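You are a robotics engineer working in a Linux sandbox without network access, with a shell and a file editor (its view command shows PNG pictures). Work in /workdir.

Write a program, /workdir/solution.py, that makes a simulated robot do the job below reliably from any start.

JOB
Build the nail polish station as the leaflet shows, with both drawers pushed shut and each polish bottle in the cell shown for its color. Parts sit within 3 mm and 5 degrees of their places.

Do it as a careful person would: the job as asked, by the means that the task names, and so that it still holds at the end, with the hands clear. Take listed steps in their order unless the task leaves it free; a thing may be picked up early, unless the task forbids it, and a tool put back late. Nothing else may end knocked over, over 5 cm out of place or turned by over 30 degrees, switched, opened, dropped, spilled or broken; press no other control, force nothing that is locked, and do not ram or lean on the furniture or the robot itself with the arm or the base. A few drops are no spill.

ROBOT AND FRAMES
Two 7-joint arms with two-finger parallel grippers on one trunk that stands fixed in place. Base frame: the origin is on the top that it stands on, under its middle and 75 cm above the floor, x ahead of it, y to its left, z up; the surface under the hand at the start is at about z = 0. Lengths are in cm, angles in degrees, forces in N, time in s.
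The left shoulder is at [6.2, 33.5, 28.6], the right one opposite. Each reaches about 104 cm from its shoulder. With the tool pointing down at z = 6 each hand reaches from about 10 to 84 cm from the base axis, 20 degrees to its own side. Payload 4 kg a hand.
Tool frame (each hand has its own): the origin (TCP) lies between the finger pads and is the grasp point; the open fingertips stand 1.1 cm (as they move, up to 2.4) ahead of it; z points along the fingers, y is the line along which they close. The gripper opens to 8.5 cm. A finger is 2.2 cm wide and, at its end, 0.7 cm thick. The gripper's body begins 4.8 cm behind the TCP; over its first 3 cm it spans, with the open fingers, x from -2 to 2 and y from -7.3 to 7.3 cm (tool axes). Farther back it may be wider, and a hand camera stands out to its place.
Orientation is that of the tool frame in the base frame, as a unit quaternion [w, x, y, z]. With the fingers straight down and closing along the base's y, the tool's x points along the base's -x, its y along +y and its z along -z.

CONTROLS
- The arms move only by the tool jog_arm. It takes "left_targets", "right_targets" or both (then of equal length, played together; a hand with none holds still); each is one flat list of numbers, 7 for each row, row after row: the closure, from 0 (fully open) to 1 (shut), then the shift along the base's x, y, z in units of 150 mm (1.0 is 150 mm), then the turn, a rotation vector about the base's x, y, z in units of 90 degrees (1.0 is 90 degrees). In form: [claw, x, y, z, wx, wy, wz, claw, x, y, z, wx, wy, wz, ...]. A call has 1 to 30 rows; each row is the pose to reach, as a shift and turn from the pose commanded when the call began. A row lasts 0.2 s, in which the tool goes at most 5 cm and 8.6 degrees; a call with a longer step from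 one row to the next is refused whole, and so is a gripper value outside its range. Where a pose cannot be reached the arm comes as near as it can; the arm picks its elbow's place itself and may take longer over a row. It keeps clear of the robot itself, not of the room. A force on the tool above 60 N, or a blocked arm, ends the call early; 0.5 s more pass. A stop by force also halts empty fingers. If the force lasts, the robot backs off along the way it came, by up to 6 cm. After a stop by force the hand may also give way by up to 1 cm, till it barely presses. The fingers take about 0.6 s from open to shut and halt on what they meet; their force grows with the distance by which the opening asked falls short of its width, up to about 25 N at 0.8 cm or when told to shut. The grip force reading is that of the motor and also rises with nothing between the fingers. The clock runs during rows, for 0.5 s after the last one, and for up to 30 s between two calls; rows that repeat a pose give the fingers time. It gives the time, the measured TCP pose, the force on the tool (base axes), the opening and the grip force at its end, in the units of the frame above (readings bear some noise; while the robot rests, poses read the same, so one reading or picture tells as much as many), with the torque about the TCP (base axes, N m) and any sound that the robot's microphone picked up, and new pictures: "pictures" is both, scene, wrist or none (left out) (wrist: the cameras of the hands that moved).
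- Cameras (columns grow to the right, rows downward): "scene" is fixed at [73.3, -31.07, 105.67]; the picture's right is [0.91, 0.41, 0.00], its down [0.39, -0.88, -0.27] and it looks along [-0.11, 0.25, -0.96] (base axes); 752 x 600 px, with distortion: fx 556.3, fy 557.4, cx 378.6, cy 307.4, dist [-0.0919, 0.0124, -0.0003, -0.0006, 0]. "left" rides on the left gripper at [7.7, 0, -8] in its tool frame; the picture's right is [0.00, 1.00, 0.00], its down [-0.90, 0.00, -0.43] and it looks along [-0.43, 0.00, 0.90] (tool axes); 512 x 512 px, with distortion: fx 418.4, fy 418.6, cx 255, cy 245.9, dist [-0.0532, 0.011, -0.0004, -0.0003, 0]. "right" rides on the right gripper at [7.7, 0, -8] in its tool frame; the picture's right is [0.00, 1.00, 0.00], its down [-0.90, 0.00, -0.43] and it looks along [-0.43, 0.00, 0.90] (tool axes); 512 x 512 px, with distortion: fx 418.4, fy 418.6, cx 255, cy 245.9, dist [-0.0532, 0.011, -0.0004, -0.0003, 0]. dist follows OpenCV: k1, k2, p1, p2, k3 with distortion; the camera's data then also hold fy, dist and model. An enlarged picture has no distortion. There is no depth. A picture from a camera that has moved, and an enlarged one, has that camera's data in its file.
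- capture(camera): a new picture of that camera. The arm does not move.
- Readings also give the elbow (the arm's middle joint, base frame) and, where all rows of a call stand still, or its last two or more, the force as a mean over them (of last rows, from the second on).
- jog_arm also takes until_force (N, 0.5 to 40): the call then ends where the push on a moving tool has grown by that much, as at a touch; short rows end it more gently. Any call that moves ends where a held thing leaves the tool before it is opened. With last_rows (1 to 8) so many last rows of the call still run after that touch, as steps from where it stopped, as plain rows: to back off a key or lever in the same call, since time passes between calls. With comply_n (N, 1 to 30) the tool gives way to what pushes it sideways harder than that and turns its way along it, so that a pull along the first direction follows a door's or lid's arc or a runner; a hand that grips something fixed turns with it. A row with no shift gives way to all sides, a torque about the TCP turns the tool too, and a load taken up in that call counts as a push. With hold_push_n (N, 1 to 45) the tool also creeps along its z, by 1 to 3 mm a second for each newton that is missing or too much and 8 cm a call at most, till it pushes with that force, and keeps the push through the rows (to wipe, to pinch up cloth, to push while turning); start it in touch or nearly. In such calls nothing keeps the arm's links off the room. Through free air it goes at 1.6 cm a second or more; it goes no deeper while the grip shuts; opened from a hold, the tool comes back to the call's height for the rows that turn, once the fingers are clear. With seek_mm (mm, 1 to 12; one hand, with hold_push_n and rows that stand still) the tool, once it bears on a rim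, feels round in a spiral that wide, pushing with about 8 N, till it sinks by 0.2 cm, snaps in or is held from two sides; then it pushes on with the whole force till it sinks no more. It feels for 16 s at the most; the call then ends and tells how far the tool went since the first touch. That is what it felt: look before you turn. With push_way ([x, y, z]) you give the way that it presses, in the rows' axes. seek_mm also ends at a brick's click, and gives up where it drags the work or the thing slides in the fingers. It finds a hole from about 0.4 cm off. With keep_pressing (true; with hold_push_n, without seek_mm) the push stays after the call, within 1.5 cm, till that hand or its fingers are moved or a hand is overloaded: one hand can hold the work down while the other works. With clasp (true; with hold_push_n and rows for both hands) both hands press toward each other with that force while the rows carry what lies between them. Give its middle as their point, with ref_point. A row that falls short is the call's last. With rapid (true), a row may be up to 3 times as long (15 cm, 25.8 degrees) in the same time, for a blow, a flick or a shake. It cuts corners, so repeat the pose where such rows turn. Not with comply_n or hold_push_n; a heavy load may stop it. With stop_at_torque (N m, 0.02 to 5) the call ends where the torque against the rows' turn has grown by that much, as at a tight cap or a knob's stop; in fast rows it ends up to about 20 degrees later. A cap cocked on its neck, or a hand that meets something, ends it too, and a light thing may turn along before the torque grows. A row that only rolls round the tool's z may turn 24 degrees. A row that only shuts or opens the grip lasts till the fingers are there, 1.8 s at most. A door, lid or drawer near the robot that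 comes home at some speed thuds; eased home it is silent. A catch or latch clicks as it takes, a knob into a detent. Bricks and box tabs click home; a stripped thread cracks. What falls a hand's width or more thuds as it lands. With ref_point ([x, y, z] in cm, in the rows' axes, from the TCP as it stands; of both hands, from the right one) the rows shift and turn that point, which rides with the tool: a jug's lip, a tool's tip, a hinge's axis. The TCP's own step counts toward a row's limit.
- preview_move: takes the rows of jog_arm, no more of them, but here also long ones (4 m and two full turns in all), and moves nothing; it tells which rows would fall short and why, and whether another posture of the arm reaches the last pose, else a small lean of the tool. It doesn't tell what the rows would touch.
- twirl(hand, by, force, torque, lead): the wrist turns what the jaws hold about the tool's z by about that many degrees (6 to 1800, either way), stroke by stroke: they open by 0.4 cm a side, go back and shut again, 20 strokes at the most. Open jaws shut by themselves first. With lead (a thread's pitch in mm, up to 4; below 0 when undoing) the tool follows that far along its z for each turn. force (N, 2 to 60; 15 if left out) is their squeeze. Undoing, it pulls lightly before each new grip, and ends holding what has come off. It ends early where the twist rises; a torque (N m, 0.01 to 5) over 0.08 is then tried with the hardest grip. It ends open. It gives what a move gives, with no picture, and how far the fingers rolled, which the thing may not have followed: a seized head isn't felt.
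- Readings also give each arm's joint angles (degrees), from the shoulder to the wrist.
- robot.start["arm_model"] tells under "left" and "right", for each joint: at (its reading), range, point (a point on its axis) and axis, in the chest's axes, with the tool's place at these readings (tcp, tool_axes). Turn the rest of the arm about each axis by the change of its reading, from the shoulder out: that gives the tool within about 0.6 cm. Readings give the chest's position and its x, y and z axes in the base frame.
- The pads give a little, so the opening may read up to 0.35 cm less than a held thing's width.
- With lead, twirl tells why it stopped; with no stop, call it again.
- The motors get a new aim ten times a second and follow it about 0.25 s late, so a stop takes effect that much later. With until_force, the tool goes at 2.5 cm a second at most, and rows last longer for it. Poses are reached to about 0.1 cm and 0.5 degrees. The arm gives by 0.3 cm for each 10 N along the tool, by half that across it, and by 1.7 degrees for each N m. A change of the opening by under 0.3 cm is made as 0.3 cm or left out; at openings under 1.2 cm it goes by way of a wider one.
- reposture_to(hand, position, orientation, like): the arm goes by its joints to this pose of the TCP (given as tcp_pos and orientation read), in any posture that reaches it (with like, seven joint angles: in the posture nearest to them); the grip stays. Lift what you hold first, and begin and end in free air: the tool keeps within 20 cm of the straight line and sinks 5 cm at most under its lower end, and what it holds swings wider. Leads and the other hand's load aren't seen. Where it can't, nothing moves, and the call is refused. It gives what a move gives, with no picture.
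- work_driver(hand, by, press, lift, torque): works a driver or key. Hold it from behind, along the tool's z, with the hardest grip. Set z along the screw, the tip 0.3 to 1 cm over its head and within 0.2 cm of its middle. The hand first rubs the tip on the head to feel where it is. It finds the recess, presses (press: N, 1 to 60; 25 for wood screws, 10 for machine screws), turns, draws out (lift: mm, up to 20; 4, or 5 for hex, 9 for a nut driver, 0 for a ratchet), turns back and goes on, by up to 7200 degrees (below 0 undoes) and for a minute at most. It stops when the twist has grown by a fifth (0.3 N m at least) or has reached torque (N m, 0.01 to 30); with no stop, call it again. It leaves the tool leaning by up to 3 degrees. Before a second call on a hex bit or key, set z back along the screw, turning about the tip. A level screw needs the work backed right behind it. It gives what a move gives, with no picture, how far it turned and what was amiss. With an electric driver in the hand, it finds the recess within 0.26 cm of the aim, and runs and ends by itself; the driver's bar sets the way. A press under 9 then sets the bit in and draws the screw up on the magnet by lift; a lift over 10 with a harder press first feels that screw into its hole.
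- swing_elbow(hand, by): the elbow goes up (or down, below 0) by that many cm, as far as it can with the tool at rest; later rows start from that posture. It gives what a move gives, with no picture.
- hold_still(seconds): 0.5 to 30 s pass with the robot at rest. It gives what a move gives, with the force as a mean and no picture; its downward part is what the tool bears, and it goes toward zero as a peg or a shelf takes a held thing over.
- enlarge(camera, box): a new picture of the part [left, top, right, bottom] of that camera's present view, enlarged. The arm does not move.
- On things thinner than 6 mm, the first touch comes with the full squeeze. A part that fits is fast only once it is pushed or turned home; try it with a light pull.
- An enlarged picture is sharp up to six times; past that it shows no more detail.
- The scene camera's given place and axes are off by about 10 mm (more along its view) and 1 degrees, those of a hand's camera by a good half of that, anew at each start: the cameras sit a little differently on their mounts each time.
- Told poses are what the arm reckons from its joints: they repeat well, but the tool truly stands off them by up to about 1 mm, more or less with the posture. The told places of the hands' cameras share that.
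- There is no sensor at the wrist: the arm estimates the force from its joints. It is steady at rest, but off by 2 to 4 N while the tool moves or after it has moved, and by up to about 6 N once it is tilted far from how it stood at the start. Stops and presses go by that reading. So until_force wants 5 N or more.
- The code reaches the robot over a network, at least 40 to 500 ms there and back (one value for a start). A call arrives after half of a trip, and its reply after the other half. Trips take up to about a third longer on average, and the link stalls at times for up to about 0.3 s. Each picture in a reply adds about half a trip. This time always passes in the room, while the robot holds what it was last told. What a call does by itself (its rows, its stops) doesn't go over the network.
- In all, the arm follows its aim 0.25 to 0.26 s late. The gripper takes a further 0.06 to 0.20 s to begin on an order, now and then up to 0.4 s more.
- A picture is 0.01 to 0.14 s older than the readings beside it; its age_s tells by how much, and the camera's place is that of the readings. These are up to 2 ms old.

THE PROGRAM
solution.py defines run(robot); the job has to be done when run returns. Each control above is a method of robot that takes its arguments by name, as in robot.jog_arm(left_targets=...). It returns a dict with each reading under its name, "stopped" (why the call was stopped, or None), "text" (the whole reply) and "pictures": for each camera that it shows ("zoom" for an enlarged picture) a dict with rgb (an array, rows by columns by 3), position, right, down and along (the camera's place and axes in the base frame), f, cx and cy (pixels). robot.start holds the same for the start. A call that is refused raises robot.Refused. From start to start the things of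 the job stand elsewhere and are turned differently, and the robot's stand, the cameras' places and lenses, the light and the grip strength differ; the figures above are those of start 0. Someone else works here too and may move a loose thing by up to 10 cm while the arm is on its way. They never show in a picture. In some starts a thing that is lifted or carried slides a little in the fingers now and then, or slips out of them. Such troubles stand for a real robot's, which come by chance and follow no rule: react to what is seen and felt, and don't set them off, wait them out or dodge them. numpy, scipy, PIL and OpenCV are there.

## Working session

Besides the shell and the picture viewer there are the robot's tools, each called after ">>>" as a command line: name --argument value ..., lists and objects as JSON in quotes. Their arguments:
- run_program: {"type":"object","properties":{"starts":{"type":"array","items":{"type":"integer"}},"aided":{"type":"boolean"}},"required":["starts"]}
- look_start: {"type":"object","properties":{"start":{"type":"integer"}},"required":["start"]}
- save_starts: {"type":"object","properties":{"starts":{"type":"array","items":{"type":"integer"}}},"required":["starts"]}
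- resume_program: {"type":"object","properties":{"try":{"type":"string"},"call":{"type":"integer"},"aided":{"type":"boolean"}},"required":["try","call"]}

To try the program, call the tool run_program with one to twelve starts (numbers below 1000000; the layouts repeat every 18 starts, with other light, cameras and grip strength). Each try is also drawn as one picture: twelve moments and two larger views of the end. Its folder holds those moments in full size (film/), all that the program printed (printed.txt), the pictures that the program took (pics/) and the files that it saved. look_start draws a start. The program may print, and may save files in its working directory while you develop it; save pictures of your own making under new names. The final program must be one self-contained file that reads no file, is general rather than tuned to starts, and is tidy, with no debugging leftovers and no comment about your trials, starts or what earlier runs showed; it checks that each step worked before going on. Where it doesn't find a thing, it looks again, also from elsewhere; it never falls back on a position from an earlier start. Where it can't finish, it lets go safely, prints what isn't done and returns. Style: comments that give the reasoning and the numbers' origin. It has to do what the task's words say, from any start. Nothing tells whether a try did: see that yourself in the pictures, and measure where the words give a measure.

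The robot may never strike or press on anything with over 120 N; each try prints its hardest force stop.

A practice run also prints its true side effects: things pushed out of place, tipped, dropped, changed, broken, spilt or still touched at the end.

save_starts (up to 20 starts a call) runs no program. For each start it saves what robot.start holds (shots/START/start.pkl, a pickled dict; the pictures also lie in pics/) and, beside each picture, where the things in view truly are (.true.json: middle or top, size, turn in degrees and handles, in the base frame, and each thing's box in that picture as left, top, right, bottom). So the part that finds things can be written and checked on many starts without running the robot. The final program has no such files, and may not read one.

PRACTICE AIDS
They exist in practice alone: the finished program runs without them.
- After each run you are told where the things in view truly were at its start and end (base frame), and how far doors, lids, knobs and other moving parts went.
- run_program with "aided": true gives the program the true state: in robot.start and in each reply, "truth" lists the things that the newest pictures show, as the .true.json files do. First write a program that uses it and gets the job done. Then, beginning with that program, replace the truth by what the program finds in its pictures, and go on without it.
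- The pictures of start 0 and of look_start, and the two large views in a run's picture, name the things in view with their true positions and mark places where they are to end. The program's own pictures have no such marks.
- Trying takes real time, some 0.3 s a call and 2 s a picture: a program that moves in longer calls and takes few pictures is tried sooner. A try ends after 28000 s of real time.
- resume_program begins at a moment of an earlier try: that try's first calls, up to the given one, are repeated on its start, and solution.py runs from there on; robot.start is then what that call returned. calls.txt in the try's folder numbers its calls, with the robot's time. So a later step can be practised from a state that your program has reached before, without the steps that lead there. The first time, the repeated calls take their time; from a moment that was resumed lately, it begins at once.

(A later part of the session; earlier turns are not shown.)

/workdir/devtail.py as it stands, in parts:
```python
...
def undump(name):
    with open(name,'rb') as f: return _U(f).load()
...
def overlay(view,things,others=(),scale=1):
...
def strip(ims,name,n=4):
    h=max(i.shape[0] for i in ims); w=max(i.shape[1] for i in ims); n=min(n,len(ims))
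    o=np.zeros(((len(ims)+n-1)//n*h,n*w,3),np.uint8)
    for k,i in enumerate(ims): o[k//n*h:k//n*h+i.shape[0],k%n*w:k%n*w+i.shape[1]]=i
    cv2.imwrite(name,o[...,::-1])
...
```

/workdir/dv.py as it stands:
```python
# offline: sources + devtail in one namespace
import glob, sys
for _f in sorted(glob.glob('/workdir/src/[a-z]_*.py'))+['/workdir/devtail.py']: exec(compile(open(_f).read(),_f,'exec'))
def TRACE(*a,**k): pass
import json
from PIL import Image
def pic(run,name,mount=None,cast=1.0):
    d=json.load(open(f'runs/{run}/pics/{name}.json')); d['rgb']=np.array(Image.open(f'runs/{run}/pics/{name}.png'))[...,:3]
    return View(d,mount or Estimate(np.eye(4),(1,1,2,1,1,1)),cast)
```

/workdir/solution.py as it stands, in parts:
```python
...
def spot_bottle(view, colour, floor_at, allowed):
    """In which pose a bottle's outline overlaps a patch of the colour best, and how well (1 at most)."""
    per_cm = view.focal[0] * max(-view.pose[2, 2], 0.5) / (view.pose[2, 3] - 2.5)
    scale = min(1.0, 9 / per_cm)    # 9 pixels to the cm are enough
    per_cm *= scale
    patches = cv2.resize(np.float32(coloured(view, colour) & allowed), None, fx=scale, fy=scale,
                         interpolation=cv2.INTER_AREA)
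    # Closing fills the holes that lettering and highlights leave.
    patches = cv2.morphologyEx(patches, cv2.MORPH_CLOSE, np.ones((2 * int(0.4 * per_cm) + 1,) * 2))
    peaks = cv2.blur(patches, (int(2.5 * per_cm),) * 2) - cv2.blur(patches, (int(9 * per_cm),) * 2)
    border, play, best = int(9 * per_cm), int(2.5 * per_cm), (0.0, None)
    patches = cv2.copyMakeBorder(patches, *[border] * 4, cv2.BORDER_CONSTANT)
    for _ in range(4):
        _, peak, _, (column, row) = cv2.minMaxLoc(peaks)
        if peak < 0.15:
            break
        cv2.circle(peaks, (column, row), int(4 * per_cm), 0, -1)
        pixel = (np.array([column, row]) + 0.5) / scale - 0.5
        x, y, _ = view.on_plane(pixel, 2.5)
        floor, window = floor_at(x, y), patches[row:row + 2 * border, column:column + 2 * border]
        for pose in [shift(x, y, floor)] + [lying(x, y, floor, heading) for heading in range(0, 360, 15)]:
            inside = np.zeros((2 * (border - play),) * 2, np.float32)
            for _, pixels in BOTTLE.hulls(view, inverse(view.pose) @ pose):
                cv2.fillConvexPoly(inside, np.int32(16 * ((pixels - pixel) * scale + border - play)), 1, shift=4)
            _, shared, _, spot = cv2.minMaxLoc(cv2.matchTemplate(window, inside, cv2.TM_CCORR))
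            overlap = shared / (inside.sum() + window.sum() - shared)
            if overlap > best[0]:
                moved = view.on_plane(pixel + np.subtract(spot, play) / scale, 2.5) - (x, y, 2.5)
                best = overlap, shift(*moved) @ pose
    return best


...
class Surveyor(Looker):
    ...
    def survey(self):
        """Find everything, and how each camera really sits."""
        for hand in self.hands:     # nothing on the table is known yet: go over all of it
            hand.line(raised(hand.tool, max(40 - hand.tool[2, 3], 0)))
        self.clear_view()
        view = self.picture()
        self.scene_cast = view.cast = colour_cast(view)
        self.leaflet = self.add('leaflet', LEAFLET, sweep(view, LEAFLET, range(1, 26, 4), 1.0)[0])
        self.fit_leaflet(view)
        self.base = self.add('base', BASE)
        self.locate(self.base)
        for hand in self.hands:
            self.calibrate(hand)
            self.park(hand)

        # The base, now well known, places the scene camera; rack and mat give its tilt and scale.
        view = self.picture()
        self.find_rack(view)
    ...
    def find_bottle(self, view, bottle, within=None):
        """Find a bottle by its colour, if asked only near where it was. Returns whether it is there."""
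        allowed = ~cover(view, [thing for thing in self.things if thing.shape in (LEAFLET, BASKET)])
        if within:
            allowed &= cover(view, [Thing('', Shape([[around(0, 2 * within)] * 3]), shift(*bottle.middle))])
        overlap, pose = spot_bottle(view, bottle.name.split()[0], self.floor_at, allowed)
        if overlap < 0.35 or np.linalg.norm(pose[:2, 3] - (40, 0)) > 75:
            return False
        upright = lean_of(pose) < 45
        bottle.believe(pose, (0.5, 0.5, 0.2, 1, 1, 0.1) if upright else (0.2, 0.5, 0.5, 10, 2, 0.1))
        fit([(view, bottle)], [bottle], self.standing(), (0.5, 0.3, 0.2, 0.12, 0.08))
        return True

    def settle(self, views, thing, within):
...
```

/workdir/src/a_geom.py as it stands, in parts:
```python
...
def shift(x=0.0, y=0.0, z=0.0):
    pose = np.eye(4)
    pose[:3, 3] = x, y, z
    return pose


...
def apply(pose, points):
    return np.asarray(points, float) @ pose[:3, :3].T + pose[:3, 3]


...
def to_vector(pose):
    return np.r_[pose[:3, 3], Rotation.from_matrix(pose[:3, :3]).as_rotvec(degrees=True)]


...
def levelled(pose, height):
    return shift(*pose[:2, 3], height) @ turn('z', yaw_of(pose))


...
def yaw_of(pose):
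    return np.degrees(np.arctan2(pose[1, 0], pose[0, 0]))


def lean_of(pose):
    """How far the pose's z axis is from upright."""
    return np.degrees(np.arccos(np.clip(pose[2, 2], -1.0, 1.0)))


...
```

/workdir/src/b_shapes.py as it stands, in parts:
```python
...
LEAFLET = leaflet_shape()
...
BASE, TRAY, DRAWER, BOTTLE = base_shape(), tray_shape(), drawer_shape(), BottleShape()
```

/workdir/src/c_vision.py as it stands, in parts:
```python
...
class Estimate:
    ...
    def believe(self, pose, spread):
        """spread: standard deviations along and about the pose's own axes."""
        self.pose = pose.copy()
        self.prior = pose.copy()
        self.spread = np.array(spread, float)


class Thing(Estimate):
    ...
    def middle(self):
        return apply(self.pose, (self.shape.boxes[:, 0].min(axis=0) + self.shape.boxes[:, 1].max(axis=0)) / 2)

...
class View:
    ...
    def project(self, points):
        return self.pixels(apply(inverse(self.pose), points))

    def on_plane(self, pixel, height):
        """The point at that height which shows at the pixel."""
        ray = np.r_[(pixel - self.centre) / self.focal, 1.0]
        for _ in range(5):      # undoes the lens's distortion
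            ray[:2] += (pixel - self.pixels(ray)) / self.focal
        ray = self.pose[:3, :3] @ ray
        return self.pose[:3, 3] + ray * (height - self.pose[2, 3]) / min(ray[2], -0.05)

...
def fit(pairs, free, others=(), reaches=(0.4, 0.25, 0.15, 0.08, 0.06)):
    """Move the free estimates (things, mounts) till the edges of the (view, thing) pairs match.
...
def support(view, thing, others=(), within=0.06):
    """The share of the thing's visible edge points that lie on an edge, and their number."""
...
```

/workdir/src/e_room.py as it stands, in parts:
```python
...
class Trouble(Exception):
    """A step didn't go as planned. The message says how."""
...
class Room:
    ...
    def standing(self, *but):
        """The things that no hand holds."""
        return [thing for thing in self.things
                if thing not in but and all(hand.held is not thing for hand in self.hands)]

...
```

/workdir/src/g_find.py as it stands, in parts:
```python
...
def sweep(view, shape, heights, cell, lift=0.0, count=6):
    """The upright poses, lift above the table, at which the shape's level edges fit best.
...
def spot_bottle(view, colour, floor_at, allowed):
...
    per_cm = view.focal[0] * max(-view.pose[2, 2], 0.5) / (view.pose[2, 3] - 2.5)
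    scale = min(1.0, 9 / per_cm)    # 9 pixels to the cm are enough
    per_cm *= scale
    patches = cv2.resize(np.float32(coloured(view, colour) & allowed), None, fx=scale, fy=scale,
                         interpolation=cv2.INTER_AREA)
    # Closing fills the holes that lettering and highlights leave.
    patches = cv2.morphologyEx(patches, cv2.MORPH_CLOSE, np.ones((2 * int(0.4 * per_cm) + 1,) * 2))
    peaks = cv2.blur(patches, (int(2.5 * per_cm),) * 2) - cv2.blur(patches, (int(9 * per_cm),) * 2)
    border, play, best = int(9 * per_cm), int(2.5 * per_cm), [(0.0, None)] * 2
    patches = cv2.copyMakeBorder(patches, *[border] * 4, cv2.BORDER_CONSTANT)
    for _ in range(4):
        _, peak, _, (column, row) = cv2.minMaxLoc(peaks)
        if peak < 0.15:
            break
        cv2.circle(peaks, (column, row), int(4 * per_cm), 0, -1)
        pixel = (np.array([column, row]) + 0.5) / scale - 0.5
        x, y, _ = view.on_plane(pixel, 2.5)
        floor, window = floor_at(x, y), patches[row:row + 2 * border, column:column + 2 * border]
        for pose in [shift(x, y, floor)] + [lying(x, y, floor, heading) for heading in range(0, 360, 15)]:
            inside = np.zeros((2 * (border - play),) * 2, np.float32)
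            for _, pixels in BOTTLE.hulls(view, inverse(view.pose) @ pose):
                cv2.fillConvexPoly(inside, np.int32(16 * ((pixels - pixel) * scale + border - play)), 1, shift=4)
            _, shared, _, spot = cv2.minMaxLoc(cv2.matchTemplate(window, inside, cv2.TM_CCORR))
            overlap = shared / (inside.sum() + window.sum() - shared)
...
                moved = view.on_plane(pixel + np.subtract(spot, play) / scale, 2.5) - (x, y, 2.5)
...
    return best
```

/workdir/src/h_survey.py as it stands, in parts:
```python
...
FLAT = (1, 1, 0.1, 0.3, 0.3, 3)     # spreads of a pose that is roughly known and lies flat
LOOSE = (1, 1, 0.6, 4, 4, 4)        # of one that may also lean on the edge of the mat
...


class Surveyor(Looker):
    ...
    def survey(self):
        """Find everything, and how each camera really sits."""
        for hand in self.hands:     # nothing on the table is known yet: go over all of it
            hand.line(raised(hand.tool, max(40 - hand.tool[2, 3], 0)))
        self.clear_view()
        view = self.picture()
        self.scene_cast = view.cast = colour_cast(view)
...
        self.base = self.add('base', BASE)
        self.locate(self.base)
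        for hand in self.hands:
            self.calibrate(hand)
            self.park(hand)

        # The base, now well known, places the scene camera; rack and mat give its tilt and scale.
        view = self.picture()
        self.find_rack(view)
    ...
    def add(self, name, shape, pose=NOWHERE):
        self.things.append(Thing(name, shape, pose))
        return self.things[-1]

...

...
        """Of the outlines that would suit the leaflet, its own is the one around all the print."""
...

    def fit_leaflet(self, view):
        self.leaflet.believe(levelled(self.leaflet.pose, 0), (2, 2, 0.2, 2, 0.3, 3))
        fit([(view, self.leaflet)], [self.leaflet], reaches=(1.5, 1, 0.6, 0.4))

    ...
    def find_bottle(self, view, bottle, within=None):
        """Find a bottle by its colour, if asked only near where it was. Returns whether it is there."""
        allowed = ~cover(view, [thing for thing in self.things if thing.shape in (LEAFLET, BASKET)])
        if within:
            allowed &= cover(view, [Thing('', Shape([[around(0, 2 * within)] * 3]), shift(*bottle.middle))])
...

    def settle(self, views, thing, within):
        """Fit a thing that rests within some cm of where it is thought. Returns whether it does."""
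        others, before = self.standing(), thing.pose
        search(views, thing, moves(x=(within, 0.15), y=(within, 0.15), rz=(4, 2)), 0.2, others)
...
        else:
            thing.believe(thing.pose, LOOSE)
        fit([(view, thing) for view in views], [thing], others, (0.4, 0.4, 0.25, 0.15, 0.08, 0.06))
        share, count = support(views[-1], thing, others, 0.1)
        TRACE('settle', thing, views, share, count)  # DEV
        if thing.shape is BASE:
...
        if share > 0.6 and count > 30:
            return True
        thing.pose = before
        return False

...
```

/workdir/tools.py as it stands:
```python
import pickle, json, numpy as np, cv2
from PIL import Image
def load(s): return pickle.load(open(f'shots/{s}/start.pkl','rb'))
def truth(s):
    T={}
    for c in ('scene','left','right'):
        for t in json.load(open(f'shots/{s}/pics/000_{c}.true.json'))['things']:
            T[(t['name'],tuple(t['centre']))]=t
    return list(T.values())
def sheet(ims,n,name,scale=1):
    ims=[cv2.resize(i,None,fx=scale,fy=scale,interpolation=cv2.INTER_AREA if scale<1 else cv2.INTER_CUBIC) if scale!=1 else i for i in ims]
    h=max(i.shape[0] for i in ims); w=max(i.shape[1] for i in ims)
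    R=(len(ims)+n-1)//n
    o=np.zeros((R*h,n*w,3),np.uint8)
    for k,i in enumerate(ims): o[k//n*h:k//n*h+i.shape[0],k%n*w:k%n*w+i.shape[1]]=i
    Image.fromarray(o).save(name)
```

View /workdir/v/a.png

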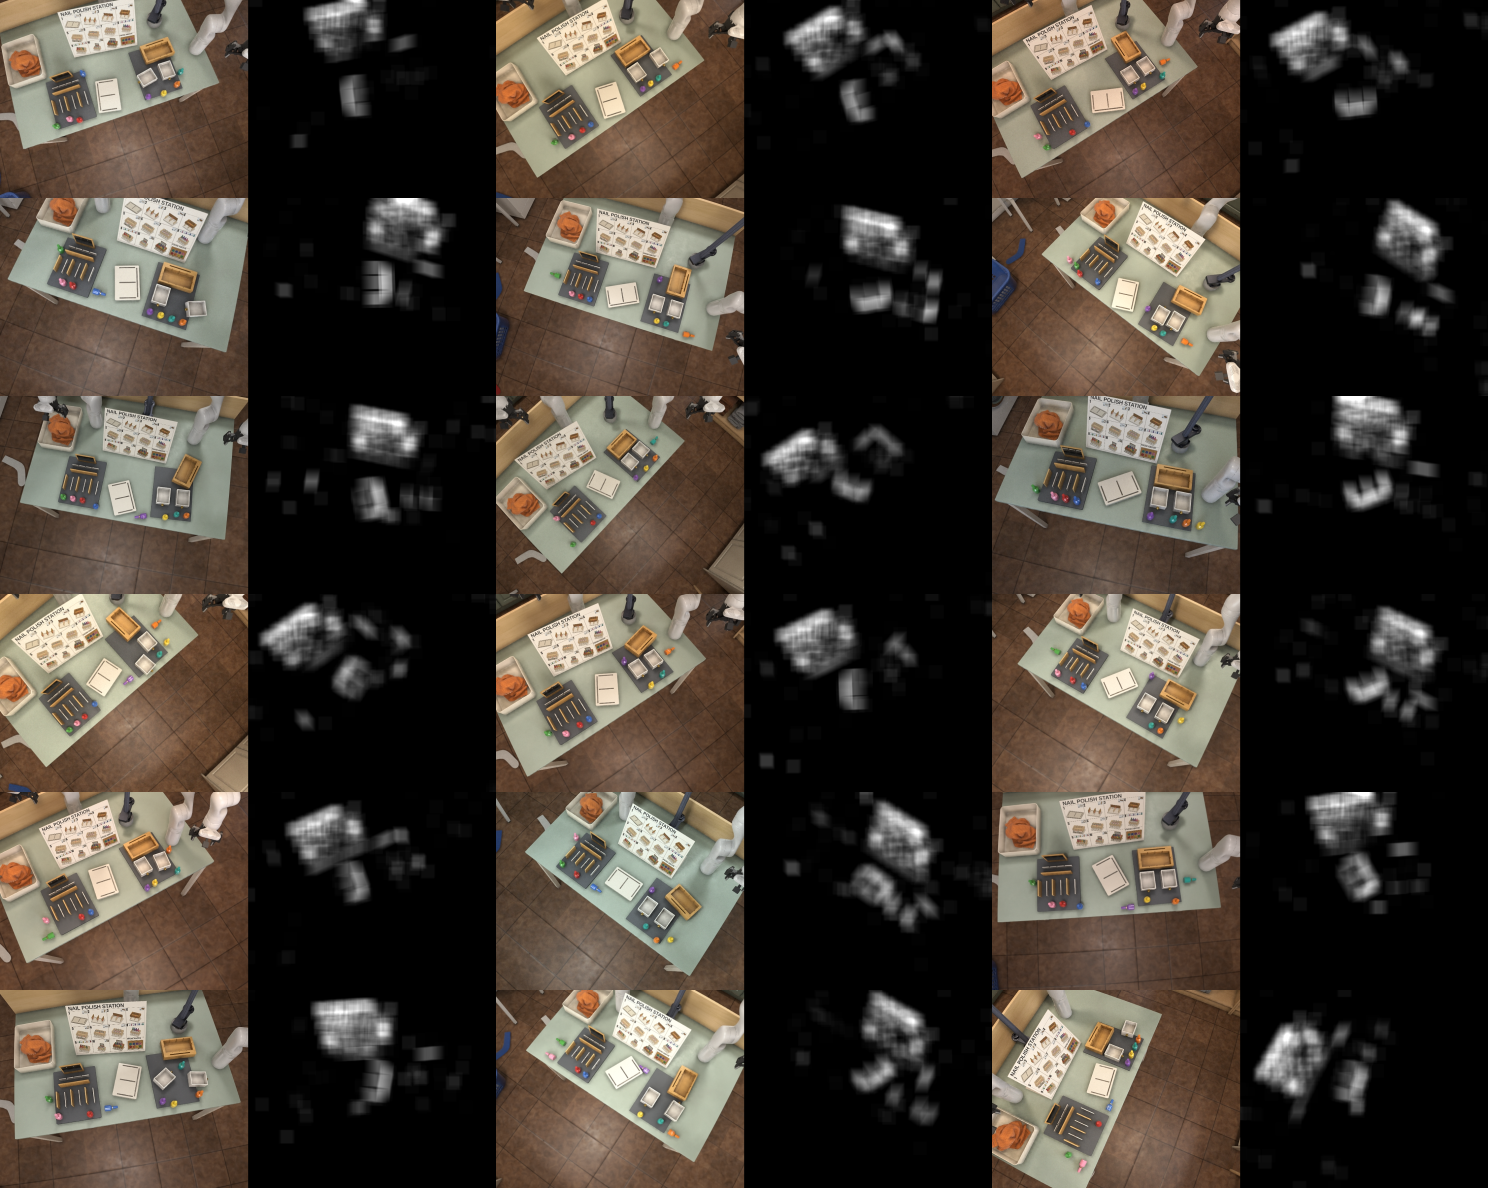

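```bash
cd /workdir && python - <<'EOF'
import re
def sub(f,a,b):
    s=open(f).read(); assert s.count(a)==1,(f,a,s.count(a)); open(f,'w').write(s.replace(a,b))
sub('src/h_survey.py',"""        self.leaflet = self.add('leaflet', LEAFLET, sweep(view, LEAFLET, range(1, 26, 4), 1.0)[0])
        self.fit_leaflet(view)
""","""        self.find_leaflet(view)
""")
sub('src/h_survey.py',"""    def fit_leaflet(self, view):
""","""    def find_leaflet(self, view):
        \"\"\"Of the outlines that would suit the leaflet, its own is the one around all the print.\"\"\"
        grey = view.smooth.mean(axis=2)
        ground = cv2.morphologyEx(grey, cv2.MORPH_CLOSE, np.ones((7, 7)))
        ink = np.float32((grey < 0.85 * ground) & (ground > np.percentile(grey, 70)))
        centre = view.on_plane(np.array(cv2.minMaxLoc(cv2.GaussianBlur(ink, (0, 0), 45))[3]), 13.0)
        for pose in sweep(view, LEAFLET, range(1, 26, 4), 1.0, count=60):
            if np.linalg.norm(apply(pose, (0, 8, 13)) - centre) < 10:
                self.leaflet = self.add('leaflet', LEAFLET, pose)
                return self.fit_leaflet(view)
        raise Trouble('the leaflet is not to be seen')

    def fit_leaflet(self, view):
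""")
sub('src/h_survey.py',"""        if thing.shape is BASE:
            thing.believe(levelled(thing.pose, 0), FLAT)
        else:
            thing.believe(thing.pose, LOOSE)
""","""        if thing.shape is BASE:     # its free height takes up the error in the camera's own
            thing.believe(levelled(thing.pose, 0), (1, 1, 3, 0.3, 0.3, 3))
        else:
            thing.believe(thing.pose, LOOSE)
""")
sub('src/h_survey.py',"""        if share > 0.6 and count > 30:
            return True
""","""        if thing.shape is BASE:
            thing.pose = levelled(thing.pose, 0)
        if share > 0.6 and count > 30:
            return True
""")
sub('src/h_survey.py',"""        overlap, pose = spot_bottle(view, bottle.name.split()[0], self.floor_at, allowed)
        if overlap < 0.35 or np.linalg.norm(pose[:2, 3] - (40, 0)) > 75:
            return False
        upright = lean_of(pose) < 45
        bottle.believe(pose, (0.5, 0.5, 0.2, 1, 1, 0.1) if upright else (0.2, 0.5, 0.5, 10, 2, 0.1))
        fit([(view, bottle)], [bottle], self.standing(), (0.5, 0.3, 0.2, 0.12, 0.08))
        return True
""","""        # Seen from aside, a standing bottle covers much the same patch as a lying one: the edges decide.
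        best, others = (0.0, bottle.pose), self.standing(bottle)
        for overlap, pose in spot_bottle(view, bottle.name.split()[0], self.floor_at, allowed):
            if overlap > 0.35 and np.linalg.norm(pose[:2, 3] - (40, 0)) < 75:
                bottle.believe(pose, STANDING if lean_of(pose) < 45 else LYING)
                fit([(view, bottle)], [bottle], others, (0.5, 0.3, 0.2, 0.12, 0.08))
                score = overlap + support(view, bottle, others)[0]
                TRACE('bottle', bottle, [], lean_of(pose), overlap, score - overlap)  # DEV
                best = max(best, (score, bottle.pose), key=lambda entry: entry[0])
        bottle.pose = best[1]
        return best[0] > 0
""")
sub('src/h_survey.py',"""LOOSE = (1, 1, 0.6, 4, 4, 4)        # of one that may also lean on the edge of the mat
""","""LOOSE = (1, 1, 0.6, 4, 4, 4)        # of one that may also lean on the edge of the mat
STANDING, LYING = (0.5, 0.5, 0.3, 1, 1, 0.1), (0.3, 0.5, 0.5, 10, 2, 0.1)      # of a bottle
""")
sub('src/g_find.py','''    """In which pose a bottle's outline overlaps a patch of the colour best, and how well (1 at most)."""''',
'''    """The standing and the lying pose that overlap a patch of the colour best, as (share, pose)."""''')
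sub('src/g_find.py',"int(2.5 * per_cm), (0.0, None)","int(2.5 * per_cm), [(0.0, None)] * 2")
sub('src/g_find.py',"""            if overlap > best[0]:
                moved = view.on_plane(pixel + np.subtract(spot, play) / scale, 2.5) - (x, y, 2.5)
                best = overlap, shift(*moved) @ pose
""","""            kind = int(lean_of(pose) > 45)
            if overlap > best[kind][0]:
                moved = view.on_plane(pixel + np.subtract(spot, play) / scale, 2.5) - (x, y, 2.5)
                best[kind] = overlap, shift(*moved) @ pose
""")
EOF
cat > t1.py <<'EOF'
exec(open('dv.py').read())
import tools
runs=sorted(glob.glob('runs/01[0-3]_start*'))
seen=set(); ims=[]
class J(Surveyor):
    def __init__(s): s.things=[]; s.hands=[]
for r in runs[::-1]:
    s=r.split('start')[1]
    if s in seen: continue
    seen.add(s)
    f=sorted(glob.glob(r+'/pics/*scene.png'))[1].split('/')[-1][:-4]
    v=pic(r[5:],f); j=J(); j.find_leaflet(v)
    print(s,j.leaflet.middle[:2],round(yaw_of(j.leaflet.pose)),'%.2f'%support(v,j.leaflet,within=0.3)[0],end=' | ')
    # bottles in every zoom picture after the survey
    job,_=undump(sorted(glob.glob(r+'/ck_*.pkl'))[-1]); job.leaflet.pose=j.leaflet.pose
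    zs=sorted(glob.glob(r+'/pics/*zoom.png'))[-8:]
    if s=='17': print(); continue
    for z,(c,b) in zip(zs,job.bottles.items()):
        L=[]
        def TRACE(tag,t,vs,*a): L.append(a)
        old=b.middle
        job.find_bottle(pic(r[5:],z.split('/')[-1][:-4],job.scene_mount,job.scene_cast),b)
        L.sort(key=lambda a:-a[1]-a[2])
        print(c[:2]+('-' if lean_of(b.pose)>45 else '|')+'%.2f'%(sum(L[0][1:])-(sum(L[1][1:]) if len(L)>1 else 0))+('*' if np.linalg.norm(old-b.middle)>.6 else ''),end=' ')
    print()
EOF
python t1.py
```

```text
Traceback (most recent call last):
  File "/workdir/t1.py", line 12, in <module>
    v=pic(r[5:],f); j=J(); j.find_leaflet(v)
                           ~~~~~~~~~~~~~~^^^
  File "/workdir/src/h_survey.py", line 106, in find_leaflet
    raise Trouble('the leaflet is not to be seen')
Trouble: the leaflet is not to be seen
```

```bash
cd /workdir && cat > t2.py <<'EOF'
exec(open('dv.py').read())
runs=sorted(glob.glob('runs/01[0-3]_start*'))
seen=set(); ims=[]
for r in runs[::-1]:
    s=r.split('start')[1]
    if s in seen: continue
    seen.add(s)
    f=sorted(glob.glob(r+'/pics/*scene.png'))[1].split('/')[-1][:-4]
    view=pic(r[5:],f)
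    grey = view.smooth.mean(axis=2)
    ground = cv2.morphologyEx(grey, cv2.MORPH_CLOSE, np.ones((7, 7)))
    ink = np.float32((grey < 0.85 * ground) & (ground > np.percentile(grey, 70)))
    px=np.array(cv2.minMaxLoc(cv2.GaussianBlur(ink, (0, 0), 45,borderType=cv2.BORDER_CONSTANT))[3])
    centre = view.on_plane(px, 13.0)
    ps=sweep(view, LEAFLET, range(1, 26, 4), 1.0, count=60)
    d=np.array([np.linalg.norm(apply(p,(0,8,13))-centre) for p in ps])
    print(s,px,centre,[(int(i),round(float(d[i])),round(yaw_of(ps[i]))) for i in np.flatnonzero(d<14)[:4]])
EOF
python t2.py
```

```text
9 [267  54] [ 23.57 -33.54  13.  ] [(0, 12, 126), (7, 10, 126), (11, 9, 129)]
7 [226  96] [ 25.   -30.52  13.  ] [(0, 10, 132), (2, 13, 132), (3, 9, 132), (6, 11, 135)]
3 [189 117] [ 30.24 -35.92  13.  ] [(0, 11, 135), (2, 8, 135), (10, 11, 51), (12, 10, -45)]
17 [474  43] [ 6.11  0.41 13.  ] [(3, 11, 87), (51, 11, -48)]
16 [390  93] [ 34.6  -37.24  13.  ] [(0, 8, 138), (21, 6, 141), (50, 12, 63)]
15 [515  92] [ 29.06 -34.98  13.  ] [(0, 10, 135), (2, 8, 135), (4, 11, 138), (6, 14, -45)]
14 [402  94] [11.56 -7.69 13.  ] [(0, 8, 87), (1, 12, 84), (3, 7, 84), (21, 4, 93)]
12 [153 173] [ 32.33 -43.3   13.  ] [(0, 10, 123), (1, 8, 123), (5, 14, -48), (11, 13, 120)]
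11 [373  49] [ 23.5  -32.58  13.  ] [(0, 13, 132), (35, 10, 57), (39, 12, 57)]
10 [141 108] [ 27.28 -41.96  13.  ] [(0, 11, 129), (1, 14, -45), (4, 14, -45), (25, 12, 57)]
2 [193 123] [ 31.37 -37.21  13.  ] [(0, 11, 132), (7, 10, 135), (17, 11, -45), (42, 11, 48)]
8 [491 117] [11.1  -0.65 13.  ] [(0, 9, 90), (1, 7, 93), (2, 13, 90), (24, 10, 96)]
6 [209 115] [ 22.41 -29.05  13.  ] [(0, 10, 132), (9, 9, 132)]
5 [473 120] [13.17 -6.26 13.  ] [(0, 7, 90), (2, 6, 90), (3, 10, -90), (8, 3, 93)]
1 [302  51] [ 28.69 -36.23  13.  ] [(4, 12, 138), (7, 9, 141), (37, 10, 57), (45, 13, 57)]
4 [292  88] [ 33.26 -38.9   13.  ] [(0, 10, 129), (29, 11, -6)]
13 [458  85] [ 14.41 -11.4   13.  ] [(0, 10, 90), (2, 10, 93), (3, 13, 90), (4, 8, 93)]
0 [133 203] [12.35 -7.4  13.  ] [(0, 8, 93), (1, 7, 93), (2, 12, 90), (3, 10, 93)]
```

```bash
cd /workdir && cat > ed.py <<'EOF'
def sub(f,a,b):
    f='/workdir/src/'+f if '/' not in f else f
    s=open(f).read(); assert s.count(a)==1,(f,a[:60],s.count(a)); open(f,'w').write(s.replace(a,b))
EOF
python - <<'EOF'
from ed import sub
sub('h_survey.py',"""        centre = view.on_plane(np.array(cv2.minMaxLoc(cv2.GaussianBlur(ink, (0, 0), 45))[3]), 13.0)
        for pose in sweep(view, LEAFLET, range(1, 26, 4), 1.0, count=60):
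            if np.linalg.norm(apply(pose, (0, 8, 13)) - centre) < 10:
                self.leaflet = self.add('leaflet', LEAFLET, pose)
                return self.fit_leaflet(view)
        raise Trouble('the leaflet is not to be seen')
""","""        poses, printed = sweep(view, LEAFLET, range(1, 26, 4), 1.0, count=40), []
        for pose in poses:
            outline = cv2.convexHull(view.project(apply(pose, LEAFLET.points)).astype(np.int32))
            printed.append(np.sum(ink * cv2.fillConvexPoly(np.zeros_like(ink), outline, 1)))
        self.leaflet = self.add('leaflet', LEAFLET, poses[np.argmax(np.array(printed) > 0.85 * max(printed))])
        self.fit_leaflet(view)
""")
EOF
python t1.py
```

```text
9 [ 26.49 -23.46] 128 0.88 | re|1.02 or|0.98 ye|1.06 gr|0.88 te|0.74 bl|0.87 pu|0.95 pi|0.93 
7 [ 27.77 -22.46] 133 0.92 | re|1.12 or-0.70* ye|0.91 gr|0.79 te|1.09 bl|1.01 pu|1.05 pi|1.07 
3 [ 31.36 -26.33] 134 0.96 | re|0.78 or-0.91 ye|0.76 gr|0.87 te|0.99 bl|0.90 pu|0.82 pi|0.77 
17 [17.18  3.83] 88 0.81 | 
16 [ 34.98 -29.5 ] 138 0.89 | re|1.06 or|0.04* ye|0.74 gr-0.70 te|1.21 bl|1.01 pu|1.01 pi|0.96 
15 [ 30.85 -26.99] 135 0.88 | re|0.63 or-0.38 ye|0.99 gr|0.74 te|1.03 bl|0.81 pu|1.03 pi|0.67 
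14 [16.64 -3.94] 87 0.95 | re|0.89 or|1.06 ye|1.02 gr|0.96 te|0.99 bl|1.02 pu-0.98 pi|0.95 
12 [ 35.38 -34.7 ] 122 0.88 | re|1.17 or|0.97 ye|1.00 gr|0.88 te-0.64 bl|1.11 pu|1.00 pi|1.03 
11 [ 24.96 -20.4 ] 131 0.88 | re|0.81 or|0.95 ye|0.84 gr|0.57 te|1.01 bl|0.69 pu|0.92 pi|0.70 
10 [ 30.59 -32.88] 129 0.76 | re|0.95 or-0.92 ye|0.64 gr|1.11 te|0.90 bl|1.17 pu-0.96 pi|1.06 
2 [ 33.17 -27.99] 131 0.89 | re|0.79 or-0.97 ye|0.92 gr|0.77 te|0.93 bl|1.16 pu|0.84 pi|0.79 
8 [16.7   4.42] 92 0.90 | re|0.73 or|0.82 ye|1.03 gr-0.77 te|0.99 bl|0.97 pu|0.80 pi|0.72 
6 [ 23.27 -20.31] 133 0.96 | re|0.63 or|0.46 ye|0.89 gr-0.72 te|0.81 bl|0.81 pu|0.84 pi|0.81 
5 [17.93 -1.67] 90 0.94 | re|0.74 or|0.99 ye|0.58 gr|0.87 te|1.12 bl-0.76 pu|0.88 pi|0.76 
1 [ 28.76 -25.83] 140 0.88 | re|1.06 or|1.10 ye|1.00 gr|0.77 te-0.78 bl|1.19 pu-0.98 pi|1.08 
4 [ 33.94 -29.61] 130 0.93 | re|0.93 or|0.85 ye|1.03 gr|0.80 te|0.85 bl-0.80 pu|0.93 pi|0.90 
13 [21.9  -6.56] 91 0.82 | re|0.72 or-0.64 ye|0.99 gr-0.68 te|0.98 bl|0.96 pu-0.85 pi-0.73 
0 [18.64 -3.62] 92 0.80 | re|0.95 or|0.68 ye|0.69 gr|0.95 te|0.62 bl-0.66 pu|0.89 pi-0.75 
```

```bash
cd /workdir && cat runs/013_start17/pics/089_right.json | tr -d ' \n'; echo; cat runs/013_start17/pics/090_zoom.json | tr -d ' \n'; echo; grep -n "" runs/011_start1/calls.txt | sed -n 9,32p | cut -d' ' -f2- | tr '\n' ';'
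cat > t2.py <<'EOF'
exec(open('dv.py').read())
job,_=undump('runs/011_start1/ck_107.pkl')
import os
fs=[f[:-4] for f in sorted(os.listdir('runs/011_start1/pics')) if f.endswith('left.png')][1:]
print(fs, to_vector(job.hands[0].mount.pose))
vs=[pic('011_start1',f,job.hands[0].mount) for f in fs]
print([round(support(v,job.base)[0],2) for v in vs])
strip([cv2.resize(overlay(v,[job.base]),None,fx=.7,fy=.7,interpolation=cv2.INTER_AREA) for v in vs[:8]],'v/a.png',4)
EOF
python t2.py
```

```text
{"position":[28.06,-23.39,44.07],"right":[0.757,-0.6309,-0.1698],"down":[-0.6403,-0.7681,-0.0003],"along":[-0.1303,0.109,-0.9855],"f":418.4,"cx":255.0,"cy":245.9,"fy":418.6,"dist":[-0.0532,0.011,-0.0004,-0.0003,0],"model":"radial","age_s":0.099}
{"position":[28.06,-23.39,44.07],"right":[0.757,-0.631,-0.1698],"down":[-0.6403,-0.7681,-0.0002],"along":[-0.1303,0.109,-0.9855],"f":721.0,"cx":361.5,"cy":361.3,"age_s":0.085}
28.9 s jog_arm;34.0 s reposture_to;36.9 s jog_arm;37.0 s capture;40.5 s jog_arm;45.3 s reposture_to;48.2 s jog_arm;48.3 s capture;51.9 s jog_arm;56.6 s reposture_to;59.4 s jog_arm;59.5 s capture;63.1 s jog_arm;67.9 s reposture_to;70.8 s jog_arm;70.9 s capture;74.6 s jog_arm;83.0 s reposture_to;84.4 s jog_arm;84.5 s capture;88.5 s capture;88.7 s enlarge;90.7 s jog_arm;95.9 s reposture_to;['015_left', '021_left', '026_left', '032_left', '044_left', '050_left', '055_left', '061_left', '073_left', '078_left', '083_left', '088_left'] [ 0.09 -0.36 -1.07  0.14  0.28 -0.13]
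[0.12, 0.12, 0.23, 0.02, 0.18, 0.12, 0.32, 0.03, 0.21, 0.1, 0.31, 0.12]
```

View /workdir/v/a.png

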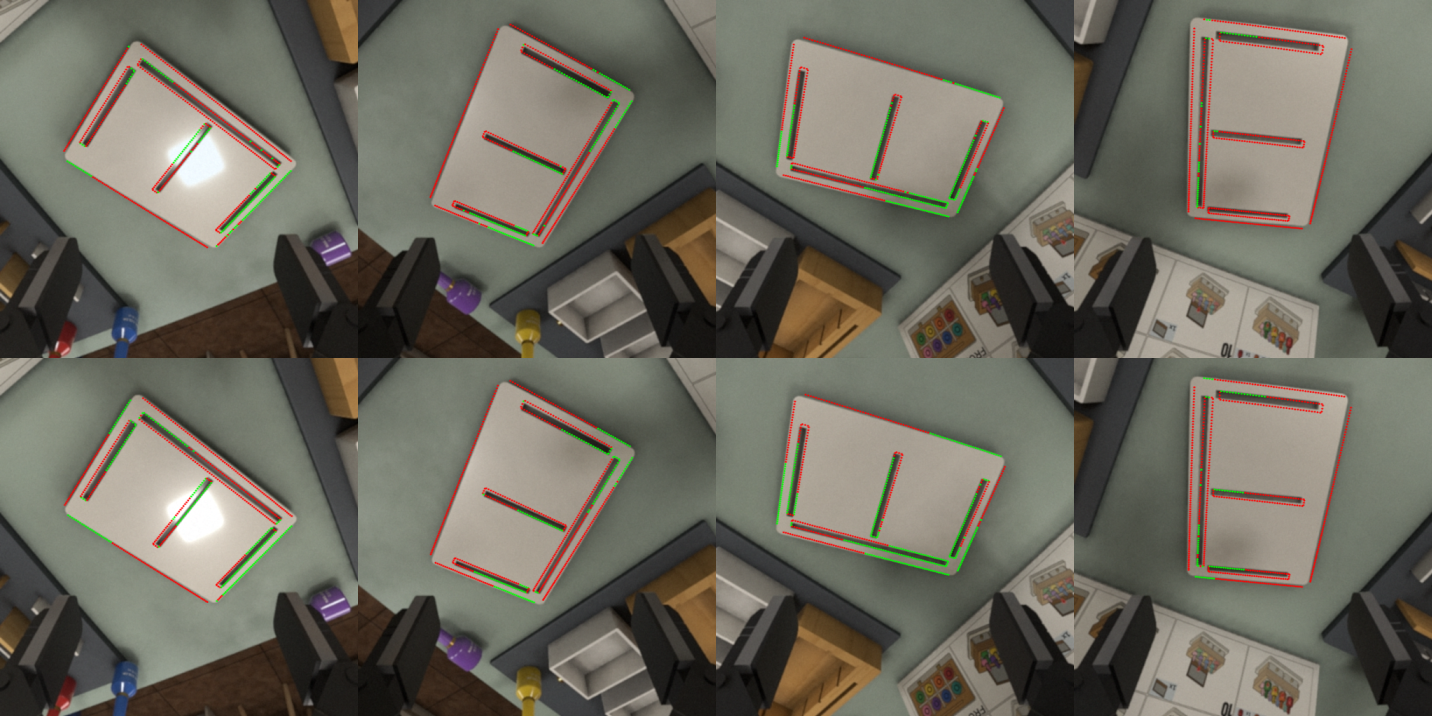

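```bash
cd /workdir && cat >> t2.py <<'EOF'
h=job.hands[0]; base=job.base
for k in (0,4,8):
    h.mount.believe(np.eye(4),h.mount.spread); base.believe(levelled(base.pose,0),FLAT)
    fit([(v,base) for v in vs[k:k+4]],[base,h.mount],reaches=(1.5, 1, 0.6, 0.4, 0.25, 0.15, 0.08, 0.06))
    print(to_vector(h.mount.pose),h.mount.doubt,to_vector(base.pose),base.doubt,[round(support(v,base)[0],2) for v in vs[k:k+4]],[round(support(v,base,within=.12)[0],2) for v in vs[k:k+4]])
EOF
python t2.py | tail -3
```

```text
[ 0.06 -0.39 -1.08  0.05  0.27  0.3 ] [0.11 0.07 0.09 0.09 0.25 0.51] [48.7  -4.63 -0.03  0.1  -0.04 70.82] [0.01 0.01 0.1  0.1  0.07 0.56] [0.89, 0.99, 0.91, 0.64] [1.0, 1.0, 1.0, 0.92]
[ 0.08 -0.42 -1.09 -0.01  0.27  0.14] [0.11 0.07 0.09 0.1  0.26 0.52] [48.71 -4.64 -0.01 -0.1  -0.2  70.96] [0.01 0.01 0.1  0.1  0.06 0.58] [0.9, 0.9, 0.81, 0.63] [0.98, 1.0, 1.0, 1.0]
[ 0.09 -0.36 -1.07  0.14  0.28 -0.13] [0.11 0.06 0.09 0.09 0.26 0.5 ] [48.71 -4.65 -0.02  0.23  0.26 71.24] [0.01 0.01 0.1  0.1  0.07 0.56] [0.9, 0.86, 0.9, 0.92] [0.98, 1.0, 1.0, 0.99]
```

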